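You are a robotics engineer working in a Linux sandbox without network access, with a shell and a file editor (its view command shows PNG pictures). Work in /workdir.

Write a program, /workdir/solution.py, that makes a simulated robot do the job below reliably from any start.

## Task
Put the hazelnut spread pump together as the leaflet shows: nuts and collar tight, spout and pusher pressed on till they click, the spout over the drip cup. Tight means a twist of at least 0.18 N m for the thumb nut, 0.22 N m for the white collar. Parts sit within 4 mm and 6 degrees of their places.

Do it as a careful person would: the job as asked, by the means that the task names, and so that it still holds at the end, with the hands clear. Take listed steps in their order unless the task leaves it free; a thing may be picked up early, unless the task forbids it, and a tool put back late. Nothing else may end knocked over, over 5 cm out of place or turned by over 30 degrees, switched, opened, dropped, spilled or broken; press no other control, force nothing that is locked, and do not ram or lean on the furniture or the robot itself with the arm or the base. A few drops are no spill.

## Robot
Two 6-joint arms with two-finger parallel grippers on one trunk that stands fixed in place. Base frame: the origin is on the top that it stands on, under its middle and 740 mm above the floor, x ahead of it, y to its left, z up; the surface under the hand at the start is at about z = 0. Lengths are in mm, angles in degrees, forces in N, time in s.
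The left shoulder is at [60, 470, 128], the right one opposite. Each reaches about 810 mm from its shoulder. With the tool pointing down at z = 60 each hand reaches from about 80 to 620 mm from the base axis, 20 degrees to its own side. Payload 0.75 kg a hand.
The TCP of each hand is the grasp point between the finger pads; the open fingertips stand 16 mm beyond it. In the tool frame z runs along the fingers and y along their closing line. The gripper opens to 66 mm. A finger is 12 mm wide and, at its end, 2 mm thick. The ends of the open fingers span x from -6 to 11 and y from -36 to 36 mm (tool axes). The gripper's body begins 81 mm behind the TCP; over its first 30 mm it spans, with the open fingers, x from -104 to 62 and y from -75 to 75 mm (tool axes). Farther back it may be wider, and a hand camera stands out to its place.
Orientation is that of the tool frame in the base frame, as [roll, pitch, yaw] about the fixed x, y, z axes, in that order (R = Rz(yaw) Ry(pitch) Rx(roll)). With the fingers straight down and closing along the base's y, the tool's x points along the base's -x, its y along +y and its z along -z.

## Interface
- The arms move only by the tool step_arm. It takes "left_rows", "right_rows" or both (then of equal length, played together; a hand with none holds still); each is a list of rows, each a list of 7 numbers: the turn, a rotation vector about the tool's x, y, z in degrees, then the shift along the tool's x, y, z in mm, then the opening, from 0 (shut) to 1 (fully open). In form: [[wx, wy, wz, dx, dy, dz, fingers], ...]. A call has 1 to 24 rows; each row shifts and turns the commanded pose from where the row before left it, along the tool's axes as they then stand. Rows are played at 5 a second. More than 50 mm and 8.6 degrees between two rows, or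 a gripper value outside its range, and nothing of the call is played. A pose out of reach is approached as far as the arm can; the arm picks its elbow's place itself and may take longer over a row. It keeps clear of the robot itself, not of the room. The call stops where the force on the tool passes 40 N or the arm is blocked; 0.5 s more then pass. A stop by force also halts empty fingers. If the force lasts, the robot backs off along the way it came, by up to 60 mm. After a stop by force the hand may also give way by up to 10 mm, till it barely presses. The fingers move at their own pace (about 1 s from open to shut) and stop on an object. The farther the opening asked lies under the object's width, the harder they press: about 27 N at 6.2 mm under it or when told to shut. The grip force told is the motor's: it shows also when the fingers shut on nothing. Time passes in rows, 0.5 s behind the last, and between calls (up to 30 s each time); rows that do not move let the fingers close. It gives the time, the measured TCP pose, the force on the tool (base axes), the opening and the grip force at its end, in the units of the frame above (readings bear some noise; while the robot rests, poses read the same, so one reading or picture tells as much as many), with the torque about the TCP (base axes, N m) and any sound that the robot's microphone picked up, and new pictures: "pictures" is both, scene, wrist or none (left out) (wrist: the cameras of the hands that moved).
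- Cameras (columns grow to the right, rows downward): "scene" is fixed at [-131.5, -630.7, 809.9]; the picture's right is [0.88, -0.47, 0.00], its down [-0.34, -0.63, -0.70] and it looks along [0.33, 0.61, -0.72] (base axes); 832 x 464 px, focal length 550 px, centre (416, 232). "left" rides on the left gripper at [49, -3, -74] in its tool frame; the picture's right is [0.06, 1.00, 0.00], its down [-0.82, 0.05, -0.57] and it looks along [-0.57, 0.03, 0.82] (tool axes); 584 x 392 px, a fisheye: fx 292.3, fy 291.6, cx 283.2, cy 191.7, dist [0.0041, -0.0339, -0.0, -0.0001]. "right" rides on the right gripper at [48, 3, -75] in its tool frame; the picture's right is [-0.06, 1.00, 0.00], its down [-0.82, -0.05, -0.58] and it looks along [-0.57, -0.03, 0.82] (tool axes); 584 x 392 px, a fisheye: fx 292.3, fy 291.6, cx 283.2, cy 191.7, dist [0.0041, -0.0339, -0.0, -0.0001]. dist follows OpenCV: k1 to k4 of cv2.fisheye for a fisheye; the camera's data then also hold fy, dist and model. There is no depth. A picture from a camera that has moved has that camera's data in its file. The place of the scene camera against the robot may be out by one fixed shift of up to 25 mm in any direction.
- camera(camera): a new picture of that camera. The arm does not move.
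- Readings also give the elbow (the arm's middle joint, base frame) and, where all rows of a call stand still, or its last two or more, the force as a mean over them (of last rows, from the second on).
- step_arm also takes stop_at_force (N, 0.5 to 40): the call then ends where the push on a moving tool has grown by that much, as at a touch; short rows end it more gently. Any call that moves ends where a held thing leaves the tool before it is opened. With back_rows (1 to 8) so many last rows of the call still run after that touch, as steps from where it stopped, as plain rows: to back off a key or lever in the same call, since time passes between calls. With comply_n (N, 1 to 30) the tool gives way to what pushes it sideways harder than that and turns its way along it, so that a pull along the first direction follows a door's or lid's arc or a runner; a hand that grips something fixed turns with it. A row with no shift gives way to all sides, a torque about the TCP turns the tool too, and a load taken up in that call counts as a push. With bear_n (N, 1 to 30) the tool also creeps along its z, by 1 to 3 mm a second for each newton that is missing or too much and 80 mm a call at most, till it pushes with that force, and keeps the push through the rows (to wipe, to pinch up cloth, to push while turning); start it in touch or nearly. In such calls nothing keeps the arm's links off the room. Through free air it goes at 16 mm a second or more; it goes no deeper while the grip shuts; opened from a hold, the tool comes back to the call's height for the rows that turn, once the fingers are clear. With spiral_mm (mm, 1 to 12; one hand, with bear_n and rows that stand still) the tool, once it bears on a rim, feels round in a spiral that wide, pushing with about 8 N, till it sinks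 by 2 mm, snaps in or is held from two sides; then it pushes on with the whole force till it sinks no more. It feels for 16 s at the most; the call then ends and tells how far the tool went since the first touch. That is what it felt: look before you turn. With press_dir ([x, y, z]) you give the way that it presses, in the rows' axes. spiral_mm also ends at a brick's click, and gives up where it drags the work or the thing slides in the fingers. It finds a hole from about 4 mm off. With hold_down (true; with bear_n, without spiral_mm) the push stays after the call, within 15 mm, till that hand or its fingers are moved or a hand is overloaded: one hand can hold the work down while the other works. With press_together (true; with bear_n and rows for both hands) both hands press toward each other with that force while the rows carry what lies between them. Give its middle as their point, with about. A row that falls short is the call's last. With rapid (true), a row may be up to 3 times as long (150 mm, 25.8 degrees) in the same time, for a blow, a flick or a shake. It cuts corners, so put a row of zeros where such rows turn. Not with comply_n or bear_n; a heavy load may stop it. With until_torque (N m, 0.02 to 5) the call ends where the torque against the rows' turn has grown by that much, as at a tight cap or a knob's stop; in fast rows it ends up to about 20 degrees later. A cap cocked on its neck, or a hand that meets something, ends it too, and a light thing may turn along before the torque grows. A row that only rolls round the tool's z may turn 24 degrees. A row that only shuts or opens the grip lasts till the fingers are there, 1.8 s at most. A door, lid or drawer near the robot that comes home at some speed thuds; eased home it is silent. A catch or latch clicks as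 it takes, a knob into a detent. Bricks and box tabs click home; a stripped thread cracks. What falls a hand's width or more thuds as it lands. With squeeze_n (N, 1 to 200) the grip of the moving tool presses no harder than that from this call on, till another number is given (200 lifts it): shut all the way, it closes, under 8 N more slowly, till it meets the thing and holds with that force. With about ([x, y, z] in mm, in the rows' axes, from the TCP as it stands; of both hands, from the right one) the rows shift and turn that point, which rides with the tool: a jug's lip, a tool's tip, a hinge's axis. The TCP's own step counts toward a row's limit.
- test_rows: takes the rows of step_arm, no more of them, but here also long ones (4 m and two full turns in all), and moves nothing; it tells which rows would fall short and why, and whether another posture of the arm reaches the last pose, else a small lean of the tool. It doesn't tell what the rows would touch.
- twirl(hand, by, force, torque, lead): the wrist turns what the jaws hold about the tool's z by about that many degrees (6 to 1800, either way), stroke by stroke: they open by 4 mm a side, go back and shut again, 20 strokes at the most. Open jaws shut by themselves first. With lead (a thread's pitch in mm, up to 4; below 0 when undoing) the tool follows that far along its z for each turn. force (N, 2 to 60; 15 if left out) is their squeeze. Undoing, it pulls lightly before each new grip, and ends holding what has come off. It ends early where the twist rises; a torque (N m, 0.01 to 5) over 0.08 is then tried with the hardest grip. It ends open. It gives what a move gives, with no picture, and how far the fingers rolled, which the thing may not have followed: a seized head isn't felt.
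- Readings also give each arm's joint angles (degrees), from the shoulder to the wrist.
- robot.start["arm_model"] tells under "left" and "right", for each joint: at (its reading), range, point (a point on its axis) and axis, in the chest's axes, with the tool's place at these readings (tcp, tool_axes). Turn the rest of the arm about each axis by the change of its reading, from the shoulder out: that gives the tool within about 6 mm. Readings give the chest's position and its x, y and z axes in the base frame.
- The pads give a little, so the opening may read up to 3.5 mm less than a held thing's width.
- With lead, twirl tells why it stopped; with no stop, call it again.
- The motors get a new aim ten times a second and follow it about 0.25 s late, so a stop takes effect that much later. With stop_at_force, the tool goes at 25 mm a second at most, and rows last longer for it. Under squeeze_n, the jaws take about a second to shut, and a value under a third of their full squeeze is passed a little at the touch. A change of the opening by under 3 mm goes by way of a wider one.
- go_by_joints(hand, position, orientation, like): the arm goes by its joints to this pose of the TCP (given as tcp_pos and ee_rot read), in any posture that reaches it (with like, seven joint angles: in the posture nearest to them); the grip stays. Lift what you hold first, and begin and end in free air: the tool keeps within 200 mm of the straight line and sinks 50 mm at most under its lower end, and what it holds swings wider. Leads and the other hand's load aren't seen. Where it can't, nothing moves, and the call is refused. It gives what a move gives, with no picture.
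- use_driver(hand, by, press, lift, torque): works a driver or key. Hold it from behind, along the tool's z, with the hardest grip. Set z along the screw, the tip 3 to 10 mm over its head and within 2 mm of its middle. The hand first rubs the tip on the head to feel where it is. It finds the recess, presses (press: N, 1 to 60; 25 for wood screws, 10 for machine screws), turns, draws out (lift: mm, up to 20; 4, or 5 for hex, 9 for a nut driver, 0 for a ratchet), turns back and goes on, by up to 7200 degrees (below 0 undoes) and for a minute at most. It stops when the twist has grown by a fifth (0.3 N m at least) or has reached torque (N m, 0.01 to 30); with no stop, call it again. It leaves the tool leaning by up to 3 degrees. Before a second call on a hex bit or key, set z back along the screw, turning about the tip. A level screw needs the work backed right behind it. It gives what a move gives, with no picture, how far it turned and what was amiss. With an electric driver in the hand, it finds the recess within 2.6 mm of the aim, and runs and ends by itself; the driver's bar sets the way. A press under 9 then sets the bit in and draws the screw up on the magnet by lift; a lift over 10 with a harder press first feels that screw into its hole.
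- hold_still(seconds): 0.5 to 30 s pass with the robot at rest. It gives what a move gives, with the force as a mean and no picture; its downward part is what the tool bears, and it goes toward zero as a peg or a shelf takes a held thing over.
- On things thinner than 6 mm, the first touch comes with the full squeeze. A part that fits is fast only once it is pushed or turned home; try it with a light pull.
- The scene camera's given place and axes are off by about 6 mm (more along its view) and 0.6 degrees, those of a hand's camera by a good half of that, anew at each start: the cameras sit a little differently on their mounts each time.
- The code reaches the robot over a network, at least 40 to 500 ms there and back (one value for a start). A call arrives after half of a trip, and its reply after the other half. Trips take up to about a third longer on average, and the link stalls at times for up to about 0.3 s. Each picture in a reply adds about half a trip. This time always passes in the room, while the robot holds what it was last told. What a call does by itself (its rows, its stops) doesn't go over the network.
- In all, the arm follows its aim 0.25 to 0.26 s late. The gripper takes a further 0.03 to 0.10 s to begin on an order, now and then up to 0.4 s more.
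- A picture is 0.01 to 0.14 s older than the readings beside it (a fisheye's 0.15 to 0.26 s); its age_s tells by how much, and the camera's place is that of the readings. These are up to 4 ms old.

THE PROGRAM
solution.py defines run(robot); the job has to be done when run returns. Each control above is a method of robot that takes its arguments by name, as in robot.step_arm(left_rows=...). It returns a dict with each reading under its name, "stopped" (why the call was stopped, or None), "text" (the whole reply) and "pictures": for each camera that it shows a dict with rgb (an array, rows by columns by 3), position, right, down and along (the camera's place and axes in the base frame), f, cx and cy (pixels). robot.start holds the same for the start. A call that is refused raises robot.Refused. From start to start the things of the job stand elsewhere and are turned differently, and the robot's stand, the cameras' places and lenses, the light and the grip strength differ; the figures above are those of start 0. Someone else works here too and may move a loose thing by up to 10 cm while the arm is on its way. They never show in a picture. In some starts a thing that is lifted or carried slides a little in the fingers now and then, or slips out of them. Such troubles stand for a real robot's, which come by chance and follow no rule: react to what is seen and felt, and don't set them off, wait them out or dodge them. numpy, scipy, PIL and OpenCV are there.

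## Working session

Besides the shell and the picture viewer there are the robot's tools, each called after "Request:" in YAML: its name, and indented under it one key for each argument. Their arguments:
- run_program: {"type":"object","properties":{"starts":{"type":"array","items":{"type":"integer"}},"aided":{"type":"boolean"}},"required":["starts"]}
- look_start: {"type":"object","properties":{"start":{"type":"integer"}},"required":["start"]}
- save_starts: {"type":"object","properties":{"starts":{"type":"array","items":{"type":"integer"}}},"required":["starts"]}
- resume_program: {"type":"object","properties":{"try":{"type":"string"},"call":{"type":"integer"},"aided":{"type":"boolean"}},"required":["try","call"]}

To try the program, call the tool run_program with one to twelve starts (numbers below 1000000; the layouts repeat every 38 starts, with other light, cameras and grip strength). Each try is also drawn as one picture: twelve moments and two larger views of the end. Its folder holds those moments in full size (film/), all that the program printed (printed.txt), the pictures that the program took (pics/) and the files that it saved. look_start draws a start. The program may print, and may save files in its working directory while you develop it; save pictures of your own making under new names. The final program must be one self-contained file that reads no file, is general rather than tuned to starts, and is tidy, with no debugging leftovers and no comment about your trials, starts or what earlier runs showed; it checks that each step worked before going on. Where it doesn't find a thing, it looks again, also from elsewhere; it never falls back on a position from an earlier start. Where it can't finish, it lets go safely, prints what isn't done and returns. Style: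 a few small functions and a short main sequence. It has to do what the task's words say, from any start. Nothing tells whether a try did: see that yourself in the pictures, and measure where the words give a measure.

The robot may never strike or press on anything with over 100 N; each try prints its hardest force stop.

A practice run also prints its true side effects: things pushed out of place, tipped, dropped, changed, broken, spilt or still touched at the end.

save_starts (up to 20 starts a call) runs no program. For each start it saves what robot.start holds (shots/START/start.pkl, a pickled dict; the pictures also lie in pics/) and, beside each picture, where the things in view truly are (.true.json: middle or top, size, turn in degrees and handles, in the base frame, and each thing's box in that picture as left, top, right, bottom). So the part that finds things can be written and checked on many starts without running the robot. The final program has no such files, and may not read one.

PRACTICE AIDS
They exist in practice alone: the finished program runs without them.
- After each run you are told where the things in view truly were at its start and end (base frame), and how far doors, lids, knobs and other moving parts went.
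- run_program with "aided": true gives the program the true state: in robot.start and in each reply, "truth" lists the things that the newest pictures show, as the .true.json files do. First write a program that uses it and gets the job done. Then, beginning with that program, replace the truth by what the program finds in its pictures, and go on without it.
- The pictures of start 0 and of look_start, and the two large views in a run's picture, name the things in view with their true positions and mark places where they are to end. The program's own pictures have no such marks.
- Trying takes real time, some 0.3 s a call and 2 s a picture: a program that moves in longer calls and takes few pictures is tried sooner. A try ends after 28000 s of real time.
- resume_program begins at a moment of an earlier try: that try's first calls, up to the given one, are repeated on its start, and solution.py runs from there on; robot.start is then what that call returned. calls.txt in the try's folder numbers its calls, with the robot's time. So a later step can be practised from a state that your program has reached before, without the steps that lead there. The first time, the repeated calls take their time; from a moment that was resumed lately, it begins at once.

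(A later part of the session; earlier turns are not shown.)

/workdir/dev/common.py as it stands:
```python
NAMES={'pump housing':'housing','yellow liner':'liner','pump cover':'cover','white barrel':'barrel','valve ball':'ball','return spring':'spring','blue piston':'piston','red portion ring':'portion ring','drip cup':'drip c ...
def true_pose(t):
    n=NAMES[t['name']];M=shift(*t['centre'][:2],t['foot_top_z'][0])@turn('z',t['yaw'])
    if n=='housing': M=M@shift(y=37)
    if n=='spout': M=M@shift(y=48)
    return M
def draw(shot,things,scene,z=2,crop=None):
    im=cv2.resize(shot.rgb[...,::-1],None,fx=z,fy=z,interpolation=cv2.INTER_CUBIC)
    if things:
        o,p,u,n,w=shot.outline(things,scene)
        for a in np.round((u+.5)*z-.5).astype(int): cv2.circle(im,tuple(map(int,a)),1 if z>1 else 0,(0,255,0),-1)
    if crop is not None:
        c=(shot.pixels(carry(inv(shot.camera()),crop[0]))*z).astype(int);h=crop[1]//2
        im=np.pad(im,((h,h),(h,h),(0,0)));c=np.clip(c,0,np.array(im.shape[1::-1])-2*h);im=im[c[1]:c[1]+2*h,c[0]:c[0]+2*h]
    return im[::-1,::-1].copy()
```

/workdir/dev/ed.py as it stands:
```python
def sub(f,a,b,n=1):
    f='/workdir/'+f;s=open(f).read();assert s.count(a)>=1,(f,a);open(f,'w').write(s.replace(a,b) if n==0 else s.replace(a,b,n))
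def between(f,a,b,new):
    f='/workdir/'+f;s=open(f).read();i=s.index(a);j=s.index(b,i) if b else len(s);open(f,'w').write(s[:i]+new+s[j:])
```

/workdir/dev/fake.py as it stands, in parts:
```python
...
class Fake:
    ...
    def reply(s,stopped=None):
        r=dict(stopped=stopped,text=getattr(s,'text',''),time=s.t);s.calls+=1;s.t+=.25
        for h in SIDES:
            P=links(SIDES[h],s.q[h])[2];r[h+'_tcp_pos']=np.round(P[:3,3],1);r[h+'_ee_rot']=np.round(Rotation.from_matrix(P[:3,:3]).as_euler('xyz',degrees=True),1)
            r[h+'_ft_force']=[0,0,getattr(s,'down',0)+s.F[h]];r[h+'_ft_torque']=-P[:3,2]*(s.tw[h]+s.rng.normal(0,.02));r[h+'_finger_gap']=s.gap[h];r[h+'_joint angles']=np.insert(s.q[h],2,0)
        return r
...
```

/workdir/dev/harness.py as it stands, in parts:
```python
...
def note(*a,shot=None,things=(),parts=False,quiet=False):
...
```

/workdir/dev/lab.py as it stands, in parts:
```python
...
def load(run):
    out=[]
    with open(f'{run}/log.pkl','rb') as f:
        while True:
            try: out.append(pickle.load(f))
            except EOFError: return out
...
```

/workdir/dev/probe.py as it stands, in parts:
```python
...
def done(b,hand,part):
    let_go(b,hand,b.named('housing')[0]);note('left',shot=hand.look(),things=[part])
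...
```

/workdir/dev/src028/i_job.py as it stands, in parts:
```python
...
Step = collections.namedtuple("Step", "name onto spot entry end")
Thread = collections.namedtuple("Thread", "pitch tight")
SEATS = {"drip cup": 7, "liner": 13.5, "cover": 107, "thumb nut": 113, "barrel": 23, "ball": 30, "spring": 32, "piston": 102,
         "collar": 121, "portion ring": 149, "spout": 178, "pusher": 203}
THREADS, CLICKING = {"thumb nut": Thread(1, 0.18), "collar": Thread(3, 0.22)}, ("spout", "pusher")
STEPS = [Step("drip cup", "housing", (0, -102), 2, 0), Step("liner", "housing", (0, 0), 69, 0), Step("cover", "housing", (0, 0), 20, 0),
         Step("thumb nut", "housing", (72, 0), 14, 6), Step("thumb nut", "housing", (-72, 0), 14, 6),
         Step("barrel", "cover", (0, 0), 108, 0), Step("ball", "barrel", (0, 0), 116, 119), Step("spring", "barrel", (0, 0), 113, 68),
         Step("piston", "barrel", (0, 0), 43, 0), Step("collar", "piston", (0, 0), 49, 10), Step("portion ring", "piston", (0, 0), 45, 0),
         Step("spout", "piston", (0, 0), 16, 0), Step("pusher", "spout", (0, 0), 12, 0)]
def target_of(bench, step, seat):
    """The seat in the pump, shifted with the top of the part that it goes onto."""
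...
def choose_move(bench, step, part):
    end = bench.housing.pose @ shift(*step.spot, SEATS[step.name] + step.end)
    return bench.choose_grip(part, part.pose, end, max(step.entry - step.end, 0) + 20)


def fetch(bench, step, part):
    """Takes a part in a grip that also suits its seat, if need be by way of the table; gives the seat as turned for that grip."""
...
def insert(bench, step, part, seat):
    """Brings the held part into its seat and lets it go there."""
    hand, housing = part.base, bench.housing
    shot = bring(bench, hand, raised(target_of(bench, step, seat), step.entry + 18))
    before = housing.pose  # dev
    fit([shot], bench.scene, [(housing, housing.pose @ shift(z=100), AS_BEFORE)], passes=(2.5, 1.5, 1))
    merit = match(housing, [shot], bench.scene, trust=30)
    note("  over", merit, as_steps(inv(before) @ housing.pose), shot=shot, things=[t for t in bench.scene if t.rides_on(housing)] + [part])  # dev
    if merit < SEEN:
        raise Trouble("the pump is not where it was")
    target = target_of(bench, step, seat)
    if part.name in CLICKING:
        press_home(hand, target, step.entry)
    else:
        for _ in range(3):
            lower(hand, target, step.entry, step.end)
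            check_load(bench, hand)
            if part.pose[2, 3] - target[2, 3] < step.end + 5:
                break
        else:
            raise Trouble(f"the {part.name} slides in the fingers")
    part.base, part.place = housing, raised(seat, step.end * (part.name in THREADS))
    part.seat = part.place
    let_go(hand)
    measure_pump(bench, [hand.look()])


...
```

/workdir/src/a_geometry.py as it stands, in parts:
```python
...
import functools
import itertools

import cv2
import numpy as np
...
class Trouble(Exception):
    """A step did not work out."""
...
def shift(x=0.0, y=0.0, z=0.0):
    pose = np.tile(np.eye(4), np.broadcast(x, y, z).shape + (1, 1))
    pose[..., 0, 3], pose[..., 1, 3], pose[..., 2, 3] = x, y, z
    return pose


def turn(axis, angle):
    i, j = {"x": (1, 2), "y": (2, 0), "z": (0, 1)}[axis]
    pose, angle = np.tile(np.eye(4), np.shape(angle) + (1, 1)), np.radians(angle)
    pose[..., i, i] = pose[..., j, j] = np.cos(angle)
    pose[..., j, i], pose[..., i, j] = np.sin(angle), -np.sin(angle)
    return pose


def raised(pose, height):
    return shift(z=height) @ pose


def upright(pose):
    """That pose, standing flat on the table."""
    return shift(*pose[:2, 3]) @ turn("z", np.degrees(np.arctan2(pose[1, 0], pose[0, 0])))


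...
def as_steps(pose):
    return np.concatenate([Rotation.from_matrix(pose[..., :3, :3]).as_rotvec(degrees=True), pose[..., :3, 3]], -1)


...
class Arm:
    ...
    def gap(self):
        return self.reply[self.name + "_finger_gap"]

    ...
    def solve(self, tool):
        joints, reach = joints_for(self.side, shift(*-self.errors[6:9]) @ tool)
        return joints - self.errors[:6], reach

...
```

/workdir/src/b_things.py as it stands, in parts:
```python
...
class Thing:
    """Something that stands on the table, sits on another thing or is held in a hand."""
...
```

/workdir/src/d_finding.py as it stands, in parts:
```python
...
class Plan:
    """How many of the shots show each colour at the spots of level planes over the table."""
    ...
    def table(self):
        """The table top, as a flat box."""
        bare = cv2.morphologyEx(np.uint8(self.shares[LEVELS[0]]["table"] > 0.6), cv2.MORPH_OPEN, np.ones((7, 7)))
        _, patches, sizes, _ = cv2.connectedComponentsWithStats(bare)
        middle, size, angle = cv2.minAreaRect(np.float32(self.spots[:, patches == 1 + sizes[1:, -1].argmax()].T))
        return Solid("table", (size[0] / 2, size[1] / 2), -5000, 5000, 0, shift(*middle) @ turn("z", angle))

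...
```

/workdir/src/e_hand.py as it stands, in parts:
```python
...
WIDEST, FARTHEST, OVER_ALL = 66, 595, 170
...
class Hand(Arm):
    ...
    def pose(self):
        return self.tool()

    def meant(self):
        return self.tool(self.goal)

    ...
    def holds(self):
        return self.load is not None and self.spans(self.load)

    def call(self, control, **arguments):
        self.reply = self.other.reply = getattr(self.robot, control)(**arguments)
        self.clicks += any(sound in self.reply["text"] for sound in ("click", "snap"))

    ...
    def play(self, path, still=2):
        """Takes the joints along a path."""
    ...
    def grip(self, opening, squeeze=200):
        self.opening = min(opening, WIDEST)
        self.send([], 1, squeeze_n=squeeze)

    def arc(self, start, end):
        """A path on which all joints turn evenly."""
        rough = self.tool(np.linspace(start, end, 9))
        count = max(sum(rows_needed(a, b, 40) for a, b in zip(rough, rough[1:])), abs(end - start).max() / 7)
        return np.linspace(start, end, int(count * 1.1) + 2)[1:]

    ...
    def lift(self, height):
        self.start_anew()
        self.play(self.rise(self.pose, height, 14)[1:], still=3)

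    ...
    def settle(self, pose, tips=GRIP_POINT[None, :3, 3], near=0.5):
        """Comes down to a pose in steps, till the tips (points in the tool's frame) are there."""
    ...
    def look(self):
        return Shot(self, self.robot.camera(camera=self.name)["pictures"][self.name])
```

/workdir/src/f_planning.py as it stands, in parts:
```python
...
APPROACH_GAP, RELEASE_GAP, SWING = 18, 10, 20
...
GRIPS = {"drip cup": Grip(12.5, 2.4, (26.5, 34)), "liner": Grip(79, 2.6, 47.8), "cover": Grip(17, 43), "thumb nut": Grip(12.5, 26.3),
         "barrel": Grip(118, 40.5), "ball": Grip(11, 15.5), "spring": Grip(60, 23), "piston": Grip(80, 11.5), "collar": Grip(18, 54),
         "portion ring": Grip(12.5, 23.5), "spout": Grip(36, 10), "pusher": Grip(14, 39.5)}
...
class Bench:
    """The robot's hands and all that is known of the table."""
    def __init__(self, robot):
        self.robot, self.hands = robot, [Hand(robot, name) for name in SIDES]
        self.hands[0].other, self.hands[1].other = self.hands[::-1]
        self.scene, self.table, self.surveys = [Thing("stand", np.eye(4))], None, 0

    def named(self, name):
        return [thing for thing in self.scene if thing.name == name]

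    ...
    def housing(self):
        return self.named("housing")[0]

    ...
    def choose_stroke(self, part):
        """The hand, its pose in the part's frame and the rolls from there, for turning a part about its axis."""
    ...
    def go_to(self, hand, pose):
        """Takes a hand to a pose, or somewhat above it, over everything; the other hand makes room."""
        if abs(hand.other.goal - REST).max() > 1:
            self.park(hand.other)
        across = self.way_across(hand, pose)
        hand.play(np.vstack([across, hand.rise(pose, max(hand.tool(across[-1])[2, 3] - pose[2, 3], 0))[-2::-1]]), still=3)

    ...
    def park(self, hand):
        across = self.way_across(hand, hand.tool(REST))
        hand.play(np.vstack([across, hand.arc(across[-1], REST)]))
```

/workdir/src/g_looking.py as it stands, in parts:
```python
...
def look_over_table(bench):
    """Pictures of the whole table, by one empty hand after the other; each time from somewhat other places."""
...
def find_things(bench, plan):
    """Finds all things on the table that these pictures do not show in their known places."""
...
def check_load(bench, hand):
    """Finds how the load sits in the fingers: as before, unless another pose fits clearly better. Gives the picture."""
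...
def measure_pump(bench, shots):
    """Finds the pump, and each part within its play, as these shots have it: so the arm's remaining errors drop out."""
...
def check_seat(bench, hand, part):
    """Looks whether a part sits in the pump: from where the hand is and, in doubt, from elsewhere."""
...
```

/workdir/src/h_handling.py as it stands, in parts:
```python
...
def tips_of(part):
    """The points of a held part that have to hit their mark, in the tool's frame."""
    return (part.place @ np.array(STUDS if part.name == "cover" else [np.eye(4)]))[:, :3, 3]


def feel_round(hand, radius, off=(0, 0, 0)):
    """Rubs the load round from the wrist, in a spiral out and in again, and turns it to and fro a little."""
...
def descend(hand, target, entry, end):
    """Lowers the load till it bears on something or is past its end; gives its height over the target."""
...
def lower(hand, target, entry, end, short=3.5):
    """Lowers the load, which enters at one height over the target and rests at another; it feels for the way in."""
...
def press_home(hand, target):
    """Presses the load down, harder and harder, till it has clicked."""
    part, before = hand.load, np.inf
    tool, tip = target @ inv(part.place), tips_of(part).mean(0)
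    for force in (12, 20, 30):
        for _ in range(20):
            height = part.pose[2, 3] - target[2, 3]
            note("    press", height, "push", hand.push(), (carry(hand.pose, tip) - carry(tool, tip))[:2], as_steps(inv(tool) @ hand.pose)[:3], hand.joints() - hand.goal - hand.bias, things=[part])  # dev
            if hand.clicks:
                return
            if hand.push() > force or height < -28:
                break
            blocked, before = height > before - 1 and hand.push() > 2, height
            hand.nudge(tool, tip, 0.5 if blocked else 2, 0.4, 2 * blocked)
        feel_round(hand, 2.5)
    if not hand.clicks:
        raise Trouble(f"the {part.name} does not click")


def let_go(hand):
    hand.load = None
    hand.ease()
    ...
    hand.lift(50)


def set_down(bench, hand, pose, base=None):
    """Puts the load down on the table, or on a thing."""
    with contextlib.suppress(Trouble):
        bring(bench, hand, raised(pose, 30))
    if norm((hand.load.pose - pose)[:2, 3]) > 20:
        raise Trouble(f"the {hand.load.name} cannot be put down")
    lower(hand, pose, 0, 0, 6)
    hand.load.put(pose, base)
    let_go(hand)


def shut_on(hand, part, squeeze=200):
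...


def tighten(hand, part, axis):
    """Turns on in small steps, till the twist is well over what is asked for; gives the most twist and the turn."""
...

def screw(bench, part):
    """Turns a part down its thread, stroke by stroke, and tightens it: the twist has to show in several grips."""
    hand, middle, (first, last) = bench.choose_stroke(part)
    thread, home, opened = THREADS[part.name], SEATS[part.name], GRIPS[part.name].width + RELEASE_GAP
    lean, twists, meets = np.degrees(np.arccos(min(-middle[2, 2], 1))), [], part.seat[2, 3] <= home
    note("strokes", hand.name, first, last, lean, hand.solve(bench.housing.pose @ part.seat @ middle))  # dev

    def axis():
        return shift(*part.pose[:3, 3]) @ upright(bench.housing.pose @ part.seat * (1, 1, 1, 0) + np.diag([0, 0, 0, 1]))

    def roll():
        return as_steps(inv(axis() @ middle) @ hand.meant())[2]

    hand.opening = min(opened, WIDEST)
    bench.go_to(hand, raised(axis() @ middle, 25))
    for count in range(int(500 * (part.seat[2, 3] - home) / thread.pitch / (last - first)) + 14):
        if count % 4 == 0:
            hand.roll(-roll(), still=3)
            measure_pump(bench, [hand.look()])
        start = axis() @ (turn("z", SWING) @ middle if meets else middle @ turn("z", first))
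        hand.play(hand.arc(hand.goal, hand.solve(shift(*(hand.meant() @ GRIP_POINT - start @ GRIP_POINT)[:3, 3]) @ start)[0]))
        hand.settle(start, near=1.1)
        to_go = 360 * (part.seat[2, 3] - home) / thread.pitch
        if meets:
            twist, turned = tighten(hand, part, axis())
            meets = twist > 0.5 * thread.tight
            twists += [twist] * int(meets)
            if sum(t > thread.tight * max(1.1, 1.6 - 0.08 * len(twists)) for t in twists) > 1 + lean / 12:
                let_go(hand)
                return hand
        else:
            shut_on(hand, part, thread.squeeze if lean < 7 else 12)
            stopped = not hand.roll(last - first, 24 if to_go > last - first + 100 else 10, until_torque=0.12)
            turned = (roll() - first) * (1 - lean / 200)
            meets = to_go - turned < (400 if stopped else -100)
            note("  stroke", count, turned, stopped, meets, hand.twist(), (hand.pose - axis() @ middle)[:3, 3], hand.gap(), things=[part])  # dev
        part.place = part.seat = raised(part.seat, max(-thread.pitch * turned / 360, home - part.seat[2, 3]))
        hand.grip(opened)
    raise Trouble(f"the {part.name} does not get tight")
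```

```bash
cd /workdir; python3 - <<'EOF'
import sys;sys.path.insert(0,'dev')
from ed import *
sub('src/a_geometry.py','import itertools\n','import itertools\nimport re\n')
sub('src/e_hand.py','''self.clicks += any(sound in self.reply["text"] for sound in ("click", "snap"))''','''self.clicks += bool(re.search("heard.*(click|snap)", self.reply["text"]))''')
between('src/h_handling.py','def screw(bench, part):',None,'''def screw(bench, part):
    """Turns a part down its thread, stroke by stroke, and tightens it: the twist has to show in several grips."""
    hand, middle, (first, last) = bench.choose_stroke(part)
    thread, home, opened = THREADS[part.name], SEATS[part.name], GRIPS[part.name].width + RELEASE_GAP
    lean, twists, meets = np.degrees(np.arccos(min(-middle[2, 2], 1))), [], part.seat[2, 3] <= home
    note("strokes", hand.name, first, last, lean, hand.solve(bench.housing.pose @ part.seat @ middle))  # dev

    def axis():
        return moved_to(bench.housing.pose @ part.seat, part.pose[:3, 3])

    def roll():
        return as_steps(inv(axis() @ middle) @ hand.meant())[2]

    hand.opening = min(opened, WIDEST)
    bench.go_to(hand, raised(axis() @ middle, 25))
    for count in range(int(500 * (part.seat[2, 3] - home) / thread.pitch / (last - first)) + 14):
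        if count % 4 == 0:
            hand.roll(-roll(), still=3)
            measure_pump(bench, [hand.look()])
        hand.roll((-SWING if meets else first) - roll(), still=2)
        if meets:
            start = axis() @ turn("z", SWING) @ middle
            hand.play(hand.arc(hand.goal, hand.solve(moved_to(start, hand.meant()[:3, 3]))[0]))
            hand.settle(start, near=0.9)
            twist, turned = tighten(hand, part, axis())
            if meets := twist > 0.5 * thread.tight:
                twists.append(twist)
            if sum(t > thread.tight * max(1.1, 1.6 - 0.08 * len(twists)) for t in twists) > 1 + lean / 12:
                let_go(hand)
                return check_seat(bench, hand, part)
        else:
            hand.settle(axis() @ middle @ turn("z", first), near=1.1)
            shut_on(hand, part, thread.squeeze if lean < 7 else 12)
            to_go = 360 * (part.seat[2, 3] - home) / thread.pitch
            stopped = not hand.roll(last - first, 24 if to_go > last - first + 100 else 10, until_torque=0.12)
            turned = (roll() - first) * (1 - lean / 200)
            meets = to_go - turned < 400 * stopped
            note("  stroke", count, turned, stopped, meets, hand.twist(), (hand.pose - axis() @ middle)[:3, 3], hand.gap(), things=[part])  # dev
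        part.place = part.seat = raised(part.seat, max(-thread.pitch * turned / 360, home - part.seat[2, 3]))
        hand.grip(opened)
    raise Trouble(f"the {part.name} does not get tight")
''')
sub('src/a_geometry.py','def upright(pose):','''def moved_to(pose, point):
    return shift(*point - pose[:3, 3]) @ pose


def upright(pose):''')
sub('src/h_handling.py','''    lower(hand, pose, 0, 0, 6)
''','''    hand.settle(raised(pose, 8) @ inv(hand.load.place), tips_of(hand.load), near=1)
    for _ in range(3):
        if descend(hand, pose, 0, 0) < 2.5:
            break
''')
sub('src/h_handling.py','''        feel_round(hand, 2.5)
    if not hand.clicks:
        raise Trouble(f"the {part.name} does not click")
''','''        feel_round(hand, 2.5)
''')
sub('src/i_job.py','"pitch tight")','"pitch tight squeeze step")')
sub('src/i_job.py','"piston": 102','"piston": 99.5')
sub('src/i_job.py','"spout": 178','"spout": 177.5')
sub('src/i_job.py','''THREADS, CLICKING = {"thumb nut": Thread(1, 0.18), "collar": Thread(3, 0.22)}, ("spout", "pusher")''','''THREADS = {"thumb nut": Thread(1, 0.18, 200, 5), "collar": Thread(2.7, 0.22, 16, 2.5)}
CLICKING = ("spout", "pusher")''')
sub('src/i_job.py','"barrel", (0, 0), 43, 0), Step("collar", "piston", (0, 0), 49, 10), Step("portion ring", "piston", (0, 0), 45, 0)','"barrel", (0, 0), 45.5, 0), Step("collar", "piston", (0, 0), 70.5, 5.5), Step("portion ring", "piston", (0, 0), 42.5, 0)')
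between('src/i_job.py','''    target = target_of(bench, step, seat)
''',None,'''    target, hand.clicks = target_of(bench, step, seat), 0
    if part.name in CLICKING:
        lower(hand, target, step.entry, step.end, short=step.entry - 4)
        with contextlib.suppress(Trouble):
            press_home(hand, target)
        if not hand.clicks:
            raise Trouble(f"the {part.name} does not click")
    else:
        for _ in range(3):
            lower(hand, target, step.entry, step.end)
            check_load(bench, hand)
            if part.pose[2, 3] - target[2, 3] < step.end + 5:
                break
        else:
            raise Trouble(f"the {part.name} slides in the fingers")
    part.base, part.place = housing, raised(seat, step.end * (part.name in THREADS))
    part.seat = part.place
    let_go(hand)
    check_seat(bench, hand, part)


def clear_hands(bench):
    """Puts back what the hands hold, and takes them out of the way."""
    for hand in bench.hands:
        if hand.holds():
            hand.lift(40)
            set_down(bench, hand, *hand.taken_from)
        elif hand.opening == 0:
            if hand.load:
                hand.load.put(NOWHERE)
            let_go(hand)
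    for hand in bench.hands:
        bench.park(hand)


def do_step(bench, step):
    """Does a step of the leaflet, as far as it is not done; after trouble it first looks over the table."""
    if bench.troubled:
        clear_hands(bench)
        find_things(bench, Plan(look_over_table(bench)))
    loose = [t for t in bench.named(step.name) if t.base is not bench.housing]
    part = next((t for t in bench.named(step.name) if t not in loose and np.allclose(t.seat[:2, 3], step.spot)), None)
    if part is None:
        part = min(loose, key=lambda t: choose_move(bench, step, t).cost) if len(loose) > 1 else loose[0]
        insert(bench, step, part, fetch(bench, step, part))
    if part.name in THREADS:
        screw(bench, part)


def persist(work, bench, *details):
    """Does some work, trying again after trouble; tells whether it got done."""
    for attempt in range(ATTEMPTS):
        bench.troubled = attempt > 0
        try:
            work(bench, *details)
            return True
        except (Trouble, bench.robot.Refused) as trouble:
            print(f"Trouble: {trouble}")
            note("TROUBLE", trouble)  # dev
    return False


ATTEMPTS = 5


def run(robot):
    bench, to_do = Bench(robot), STEPS
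    if persist(survey, bench):
        to_do = list(itertools.dropwhile(lambda step: persist(do_step, bench, step), STEPS))
        persist(clear_hands, bench)
    print("Not done: " + ", ".join(step.name for step in to_do) if to_do else "The pump is put together.")
''')
sub('src/f_planning.py','self.scene, self.table, self.surveys = [Thing("stand", np.eye(4))], None, 0','self.scene, self.table, self.surveys, self.troubled = [], None, 0, False')
EOF
grep -n "Step(" src/i_job.py; grep -h "lower" runs/028_start2/log.txt | sed 's/array//g; s/  */ /g; s/\[ /[/g' | awk '{print $1,$2,$4,$6, $(NF-1), $NF}' | tr '\n' ';' | cut -c1-4200
```

```text
9:STEPS = [Step("drip cup", "housing", (0, -102), 2, 0), Step("liner", "housing", (0, 0), 69, 0), Step("cover", "housing", (0, 0), 20, 0),
10:         Step("thumb nut", "housing", (72, 0), 14, 6), Step("thumb nut", "housing", (-72, 0), 14, 6),
11:         Step("barrel", "cover", (0, 0), 108, 0), Step("ball", "barrel", (0, 0), 116, 119), Step("spring", "barrel", (0, 0), 113, 68),
12:         Step("piston", "barrel", (0, 0), 45.5, 0), Step("collar", "piston", (0, 0), 70.5, 5.5), Step("portion ring", "piston", (0, 0), 42.5, 0),
13:         Step("spout", "piston", (0, 0), 16, 0), Step("pusher", "spout", (0, 0), 12, 0)]
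[87 180] 22.58 0.21 [130.0, 156.0];[88 181] 18.88 0.28 [126.0, 152.0];[89 183] 17.78 0.41 [125.0, 151.0];[90 184] 13.48 -0.77 [121.0, 147.0];[91 186] 6.88 -0.08 [114.0, 140.0];[92 187] 2.78 0.26 [110.0, 136.0];[93 188] 0.19 0.03 [108.0, 133.0];[94 190] -0.21 -2.54 [108.0, 133.0];[95 191] -1.02 0.41 [107.0, 132.0];[96 193] -1.42 7.03 [107.0, 131.0];[134 257] 111.04 1.28 [134.0, 257.0];[135 258] 110.64 0.55 [134.0, 256.0];[136 260] 107.07 1.26 [130.0, 253.0];[137 261] 104.88 2.23 [128.0, 250.0];[138 262] 100.46 3.02 [123.0, 246.0];[139 267] 101.1 -8.74 [124.0, 247.0];[140 268] 93.92 2.69 [117.0, 239.0];[141 270] 90.5 2.21 [113.0, 236.0];[142 271] 89.74 2.05 [112.0, 235.0];[143 273] 86.82 0.75 [110.0, 232.0];[144 274] 75.35 1.37 [98.0, 221.0];[145 276] 62.04 0.89 [85.0, 208.0];[146 278] 53.06 -0.29 [75.0, 199.0];[147 279] 40.76 -0.77 [63.0, 187.0];[148 281] 32.04 -1.25 [54.0, 178.0];[149 282] 19.67 -0.29 [42.0, 166.0];[150 284] 10.82 0.18 [33.0, 157.0];[151 285] 7.54 0.18 [29.0, 154.0];[152 287] 3.66 0.56 [25.0, 150.0];[153 288] 1.79 0.44 [24.0, 148.0];[154 290] 0.61 5.24 [23.0, 146.0];[188 342] 121.66 -2.76 [152.0, 170.0];[189 344] 122.09 -2.21 [152.0, 170.0];[190 345] 122.37 -0.77 [152.0, 170.0];[191 347] 117.72 -0.18 [148.0, 166.0];[192 348] 116.97 -0.77 [147.0, 165.0];[226 406] 117.69 3.09 [151.0, 221.0];[227 411] 117.19 -3.27 [151.0, 221.0];[228 412] 117.59 0.46 [151.0, 221.0];[229 414] 114.59 2.76 [148.0, 218.0];[230 415] 111.69 2.42 [145.0, 215.0];[231 416] 109.29 2.31 [143.0, 213.0];[232 418] 106.09 2.03 [140.0, 210.0];[233 419] 101.98 1.96 [136.0, 206.0];[234 421] 101.28 2.07 [135.0, 205.0];[235 422] 98.18 1.7 [132.0, 202.0];[236 423] 95.58 1.63 [129.0, 199.0];[237 425] 94.28 1.72 [128.0, 198.0];[238 426] 90.58 1.3 [124.0, 194.0];[239 428] 80.78 0.97 [114.0, 185.0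];[240 429] 76.28 -0.17 [110.0, 180.0];[241 431] 74.19 0.82 [108.0, 178.0];[242 432] 69.89 0.48 [103.0, 174.0];[243 434] 68.89 0.38 [102.0, 173.0];[244 435] 66.59 0.52 [100.0, 170.0];[281 498] 46.74 2.05 [147.0, 239.0];[282 499] 42.39 -0.81 [142.0, 235.0];[283 500] 40.88 1.56 [141.0, 234.0];[284 502] 37.77 1.97 [138.0, 231.0];[285 503] 35.27 1.54 [135.0, 228.0];[286 505] 30.46 1.56 [130.0, 223.0];[287 506] 27.24 1.59 [127.0, 220.0];[288 508] 22.0 1.5 [122.0, 215.0];[289 509] 9.48 0.33 [109.0, 202.0];[290 511] 5.48 0.38 [105.0, 198.0];[291 512] 1.98 -0.26 [102.0, 195.0];[292 514] 0.89 -0.52 [101.0, 194.0];[293 515] 0.41 0.23 [100.0, 193.0];[294 516] -0.59 0.2 [99.0, 192.0];[295 518] -1.06 2.42 [99.0, 192.0];[296 519] -1.12 3.03 [99.0, 192.0];[327 571] 55.03 -0.33 [175.0, 205.0];[328 573] 52.83 0.24 [173.0, 203.0];[329 574] 49.95 -0.03 [170.0, 200.0];[330 576] 48.05 -0.2 [168.0, 198.0];[331 577] 47.59 -0.75 [168.0, 198.0];[332 578] 44.97 -0.17 [165.0, 195.0];[333 580] 44.41 -0.17 [164.0, 195.0];[334 581] 40.79 -0.06 [161.0, 191.0];[335 583] 29.91 -0.54 [150.0, 180.0];[336 584] 24.47 0.63 [144.0, 175.0];[337 586] 18.27 -0.02 [138.0, 169.0];[338 588] 13.9 0.34 [134.0, 164.0];[339 589] 12.3 0.5 [132.0, 162.0];[340 590] 10.2 0.67 [130.0, 161.0];[341 592] 8.74 1.84 [128.0, 159.0];[431 752] 50.72 -4.62 [198.0, 215.0];[432 754] 48.1 0.67 [196.0, 213.0];[433 755] 45.1 1.1 [193.0, 210.0];[434 757] 41.5 0.39 [189.0, 206.0];[435 758] 37.66 0.72 [185.0, 203.0];[436 760] 26.06 0.97 [174.0, 191.0];[437 761] 14.78 0.01 [162.0, 180.0];[438 763] 10.72 0.39 [158.0, 175.0];[439 764] 4.32 0.45 [152.0, 169.0];[440 766] 3.34 0.68 [151.0, 168.0];[441 767] 1.08 3.72 [149.0, 166.0];lower(hand, pose, 0)  0, 0);File "/workdir/src/h_handling.py", 43, lower in lower;
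```

```bash
cd /workdir; ls; wc -l src/*.py dev/*.py; cat solution.py; cat dev/harness.py
```

```text
dev
pics
runs
shots
solution.py
src
start0
   143 src/a_geometry.py
   154 src/b_things.py
   198 src/c_camera.py
   184 src/d_finding.py
   177 src/e_hand.py
   159 src/f_planning.py
   149 src/g_looking.py
   173 src/h_handling.py
   137 src/i_job.py
    41 dev/boxfit.py
    49 dev/bundle0.py
    15 dev/common.py
    18 dev/cover.py
    18 dev/cover2.py
     8 dev/crops.py
    28 dev/dims.py
    12 dev/drift.py
     4 dev/ed.py
    37 dev/env.py
    34 dev/errfit.py
    21 dev/errfit2.py
   113 dev/fake.py
    52 dev/fing.py
    19 dev/fit1.py
    74 dev/harness.py
    94 dev/lab.py
    16 dev/layouts.py
   118 dev/mech.py
    12 dev/mont.py
    14 dev/notes.py
     6 dev/plot.py
    55 dev/probe.py
    12 dev/sheet.py
    10 dev/show1.py
    41 dev/t_bundle.py
     9 dev/t_cal.py
    22 dev/t_col.py
    17 dev/t_events.py
    14 dev/t_find.py
    11 dev/t_fit.py
    22 dev/t_k.py
    14 dev/t_k2.py
    22 dev/t_lag.py
     8 dev/t_lag2.py
     8 dev/t_leaf.py
     8 dev/t_log.py
    17 dev/t_mem.py
     7 dev/t_o2.py
    21 dev/t_ortho.py
    12 dev/t_parts.py
    17 dev/t_plan.py
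    18 dev/t_plan2.py
    14 dev/t_plan3.py
     5 dev/t_prof.py
    18 dev/t_self.py
    10 dev/t_settle.py
     4 dev/t_show.py
    29 dev/t_tau.py
    31 dev/t_truecam.py
    12 dev/t_tw.py
    11 dev/t_tw2.py
    24 dev/t_yaw.py
     7 dev/truth.py
     5 dev/v2.py
     5 dev/v3.py
    26 dev/views.py
   155 dev/vis0.py
  2998 total
exec(open('/workdir/dev/harness.py').read())
ATTEMPTS=2
def run(robot):
    s=int(os.getcwd().split('start')[-1])
    if s in (10,29,8,25): trial(robot,[0,1,2,3,4,5,6,7],950,(0,1,3,4,6))
    else: trial(robot,[2,5,6,7,8,9,10,11,12],1050,(6,7,9,10))
"""Runs the src modules with logging (development only)."""
import sys,glob,pickle,time,os,traceback,hashlib,resource
sys.path.insert(0,'/workdir/dev')
for f in sorted(glob.glob('/workdir/src/*.py')): exec(compile(open(f).read(),f,'exec'))
from lab import Log,load
exec(open('/workdir/dev/common.py').read())
cv2.setNumThreads(1)
np.set_printoptions(precision=1,suppress=True,linewidth=250,legacy='1.25')
LOG=[];DEV=dict(n=0,bench=None,calls=0,truth=[],t=0,cap=1e9,out=None,states=None,fresh=0)
class TimeUp(BaseException): pass
def say(*a):
    if DEV['out'] is None: DEV['out']=open('log.txt','w')
    print(*a,file=DEV['out'],flush=True)
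class Rec(Log):
    def __getattr__(s,n):
        g=Log.__getattr__(s,n)
        def f(**kw):
            if DEV['t']>DEV['cap']: raise TimeUp
            try: r=g(**kw)
            except s.Refused as e: say('   REFUSED',n,e);raise
            DEV['calls']+=1;DEV['t']=r.get('time',DEV['t'])
            if r.get('truth'): DEV['truth']=r['truth']
            ex=[l for l in r['text'].split('\n') if l and not l.startswith(('left_','right_','chest','time','truth','stopped','stops so','head pan')) and 'allow a turn' not in l]
            if ex and n!='camera' or 'click' in r['text']: say('   TEXT',DEV['calls'],n,ex)
            if r.get('stopped'): say('   STOP',DEV['calls'],r['stopped'][:150])
            return r
        return f
def state(b):
    idx={id(o):i for i,o in enumerate(b.hands+b.scene)}
    return dict(calls=DEV['calls'],table=b.table and (b.table.size,b.table.place),surveys=b.surveys,
      hands=[{k:(idx.get(id(v)) if k=='load' else (v[0],idx.get(id(v[1]))) if k=='taken_from' else {a:c for a,c in v.items() if a not in('pictures','truth')} if k=='reply' else v) for k,v in h.__dict__.items() if k not in('robot','other')} for h in b.hands],
      scene=[(t.name,idx.get(id(t.base)),t.place,t.seat) for t in b.scene])
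def note(*a,shot=None,things=(),parts=False,quiet=False):
    a=[round(float(x),2) if isinstance(x,(float,np.floating)) else x for x in a];b=DEV['bench']
    if shot is not None:
        DEV['n']+=1;a=[f"<{DEV['n']}>"]+a;im=draw(shot,list(things),b.scene);cv2.imwrite(f"n{DEV['n']:03d}.jpg",im,[1,90])
        if DEV['states'] is None: DEV['states']=open('states.pkl','wb')
        pickle.dump(dict(state(b),n=DEV['n'],call=shot.call,hand=shot.arm.name,joints=shot.joints,gap=shot.gap,error=shot.error,truth=DEV['truth'],tag=a[1]),DEV['states']);DEV['states'].flush()
        if parts: a.append(' '.join(f"{t.name[:4]}:{match(t,[shot],b.scene):.2f}" for t in things[1:]))
    for t in things[-1:]: a.append(true_note(t))
    say(f"[{DEV['calls']} {DEV['t']:.0f}]",*a)
_look=Hand.look
def look(s): x=_look(s);x.call=DEV['calls'];return x
Hand.look=look
def true_note(t):
    T=[x for x in DEV['truth'] if NAMES.get(x['name'])==t.name]
    if not T: return ''
    x=min(T,key=lambda x:norm(x['centre']-t.centre()));H=[h for h in DEV['truth'] if 'housing' in h['name']];B=DEV['bench'].named('housing')[0]
    if H and norm((t.centre()-B.pose[:3,3])[:2])<150 and (t.base is not None):
        Hp=true_pose(H[0]);return f"| mine {carry(inv(B.pose),t.centre())} t{np.degrees(np.arccos(min(1,t.pose[2,2]))):.1f} true {carry(inv(Hp),x['centre'])} t{x['tilt']} y{(x['yaw']-H[0]['yaw']+180)%360-180:.0f} {x['foot_top_z']}"
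    return f"| mine-true {t.centre()-x['centre']} t{np.degrees(np.arccos(min(1,t.pose[2,2]))):.1f}/{x['tilt']}"
def save(bench,name): pickle.dump(state(bench),open(name,'wb'));say('saved',name,'at call',DEV['calls'])
def revive(st,robot=None):
    b=Bench.__new__(Bench);b.robot=robot;b.hands=[Hand.__new__(Hand) for _ in SIDES];b.scene=[Thing(n,p) for n,_,p,_ in st['scene']];O=b.hands+b.scene;b.surveys=st['surveys']
    for t,(_,i,_,seat) in zip(b.scene,st['scene']): t.base=None if i is None else O[i];t.seat=seat
    for h,d in zip(b.hands,st['hands']):
        h.__dict__.update(d);h.robot=robot;h.load=None if d['load'] is None else O[d['load']]
        if 'taken_from' in d: h.taken_from=(d['taken_from'][0],None if d['taken_from'][1] is None else O[d['taken_from'][1]])
    b.hands[0].other,b.hands[1].other=b.hands[::-1]
    b.table=Solid('table',st['table'][0],-5000,5000,0,st['table'][1]);DEV['bench']=b;DEV['calls']=st['calls'];return b
def restore(robot,name): return revive(pickle.load(open(name,'rb')),robot)
def trial(robot,steps,cap,skippable=()):
    robot=Rec(robot);DEV['cap']=cap;DEV['bench']=b=Bench(robot);out=[];t0=time.time()
    try:
        survey(b);save(b,'survey.pkl')
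        for i in steps:
            t=DEV['t'];ok=do_step(b,STEPS[i]);out.append(f"{STEPS[i].name[:4]}{'' if ok else ' FAIL'} {DEV['t']-t:.0f}");save(b,f'step{i}.pkl')
            if not ok:
                clear_hands(b)
                if i not in skippable: break
        clear_hands(b)
    except TimeUp: out.append('TIME UP')
    except Exception: say(traceback.format_exc());out.append('CRASH '+traceback.format_exc()[-300:])
    print(' | '.join(out),f"| sim {DEV['t']:.0f} real {time.time()-t0:.0f} cpu {time.process_time():.0f} rss {resource.getrusage(0).ru_maxrss//1024}")
```

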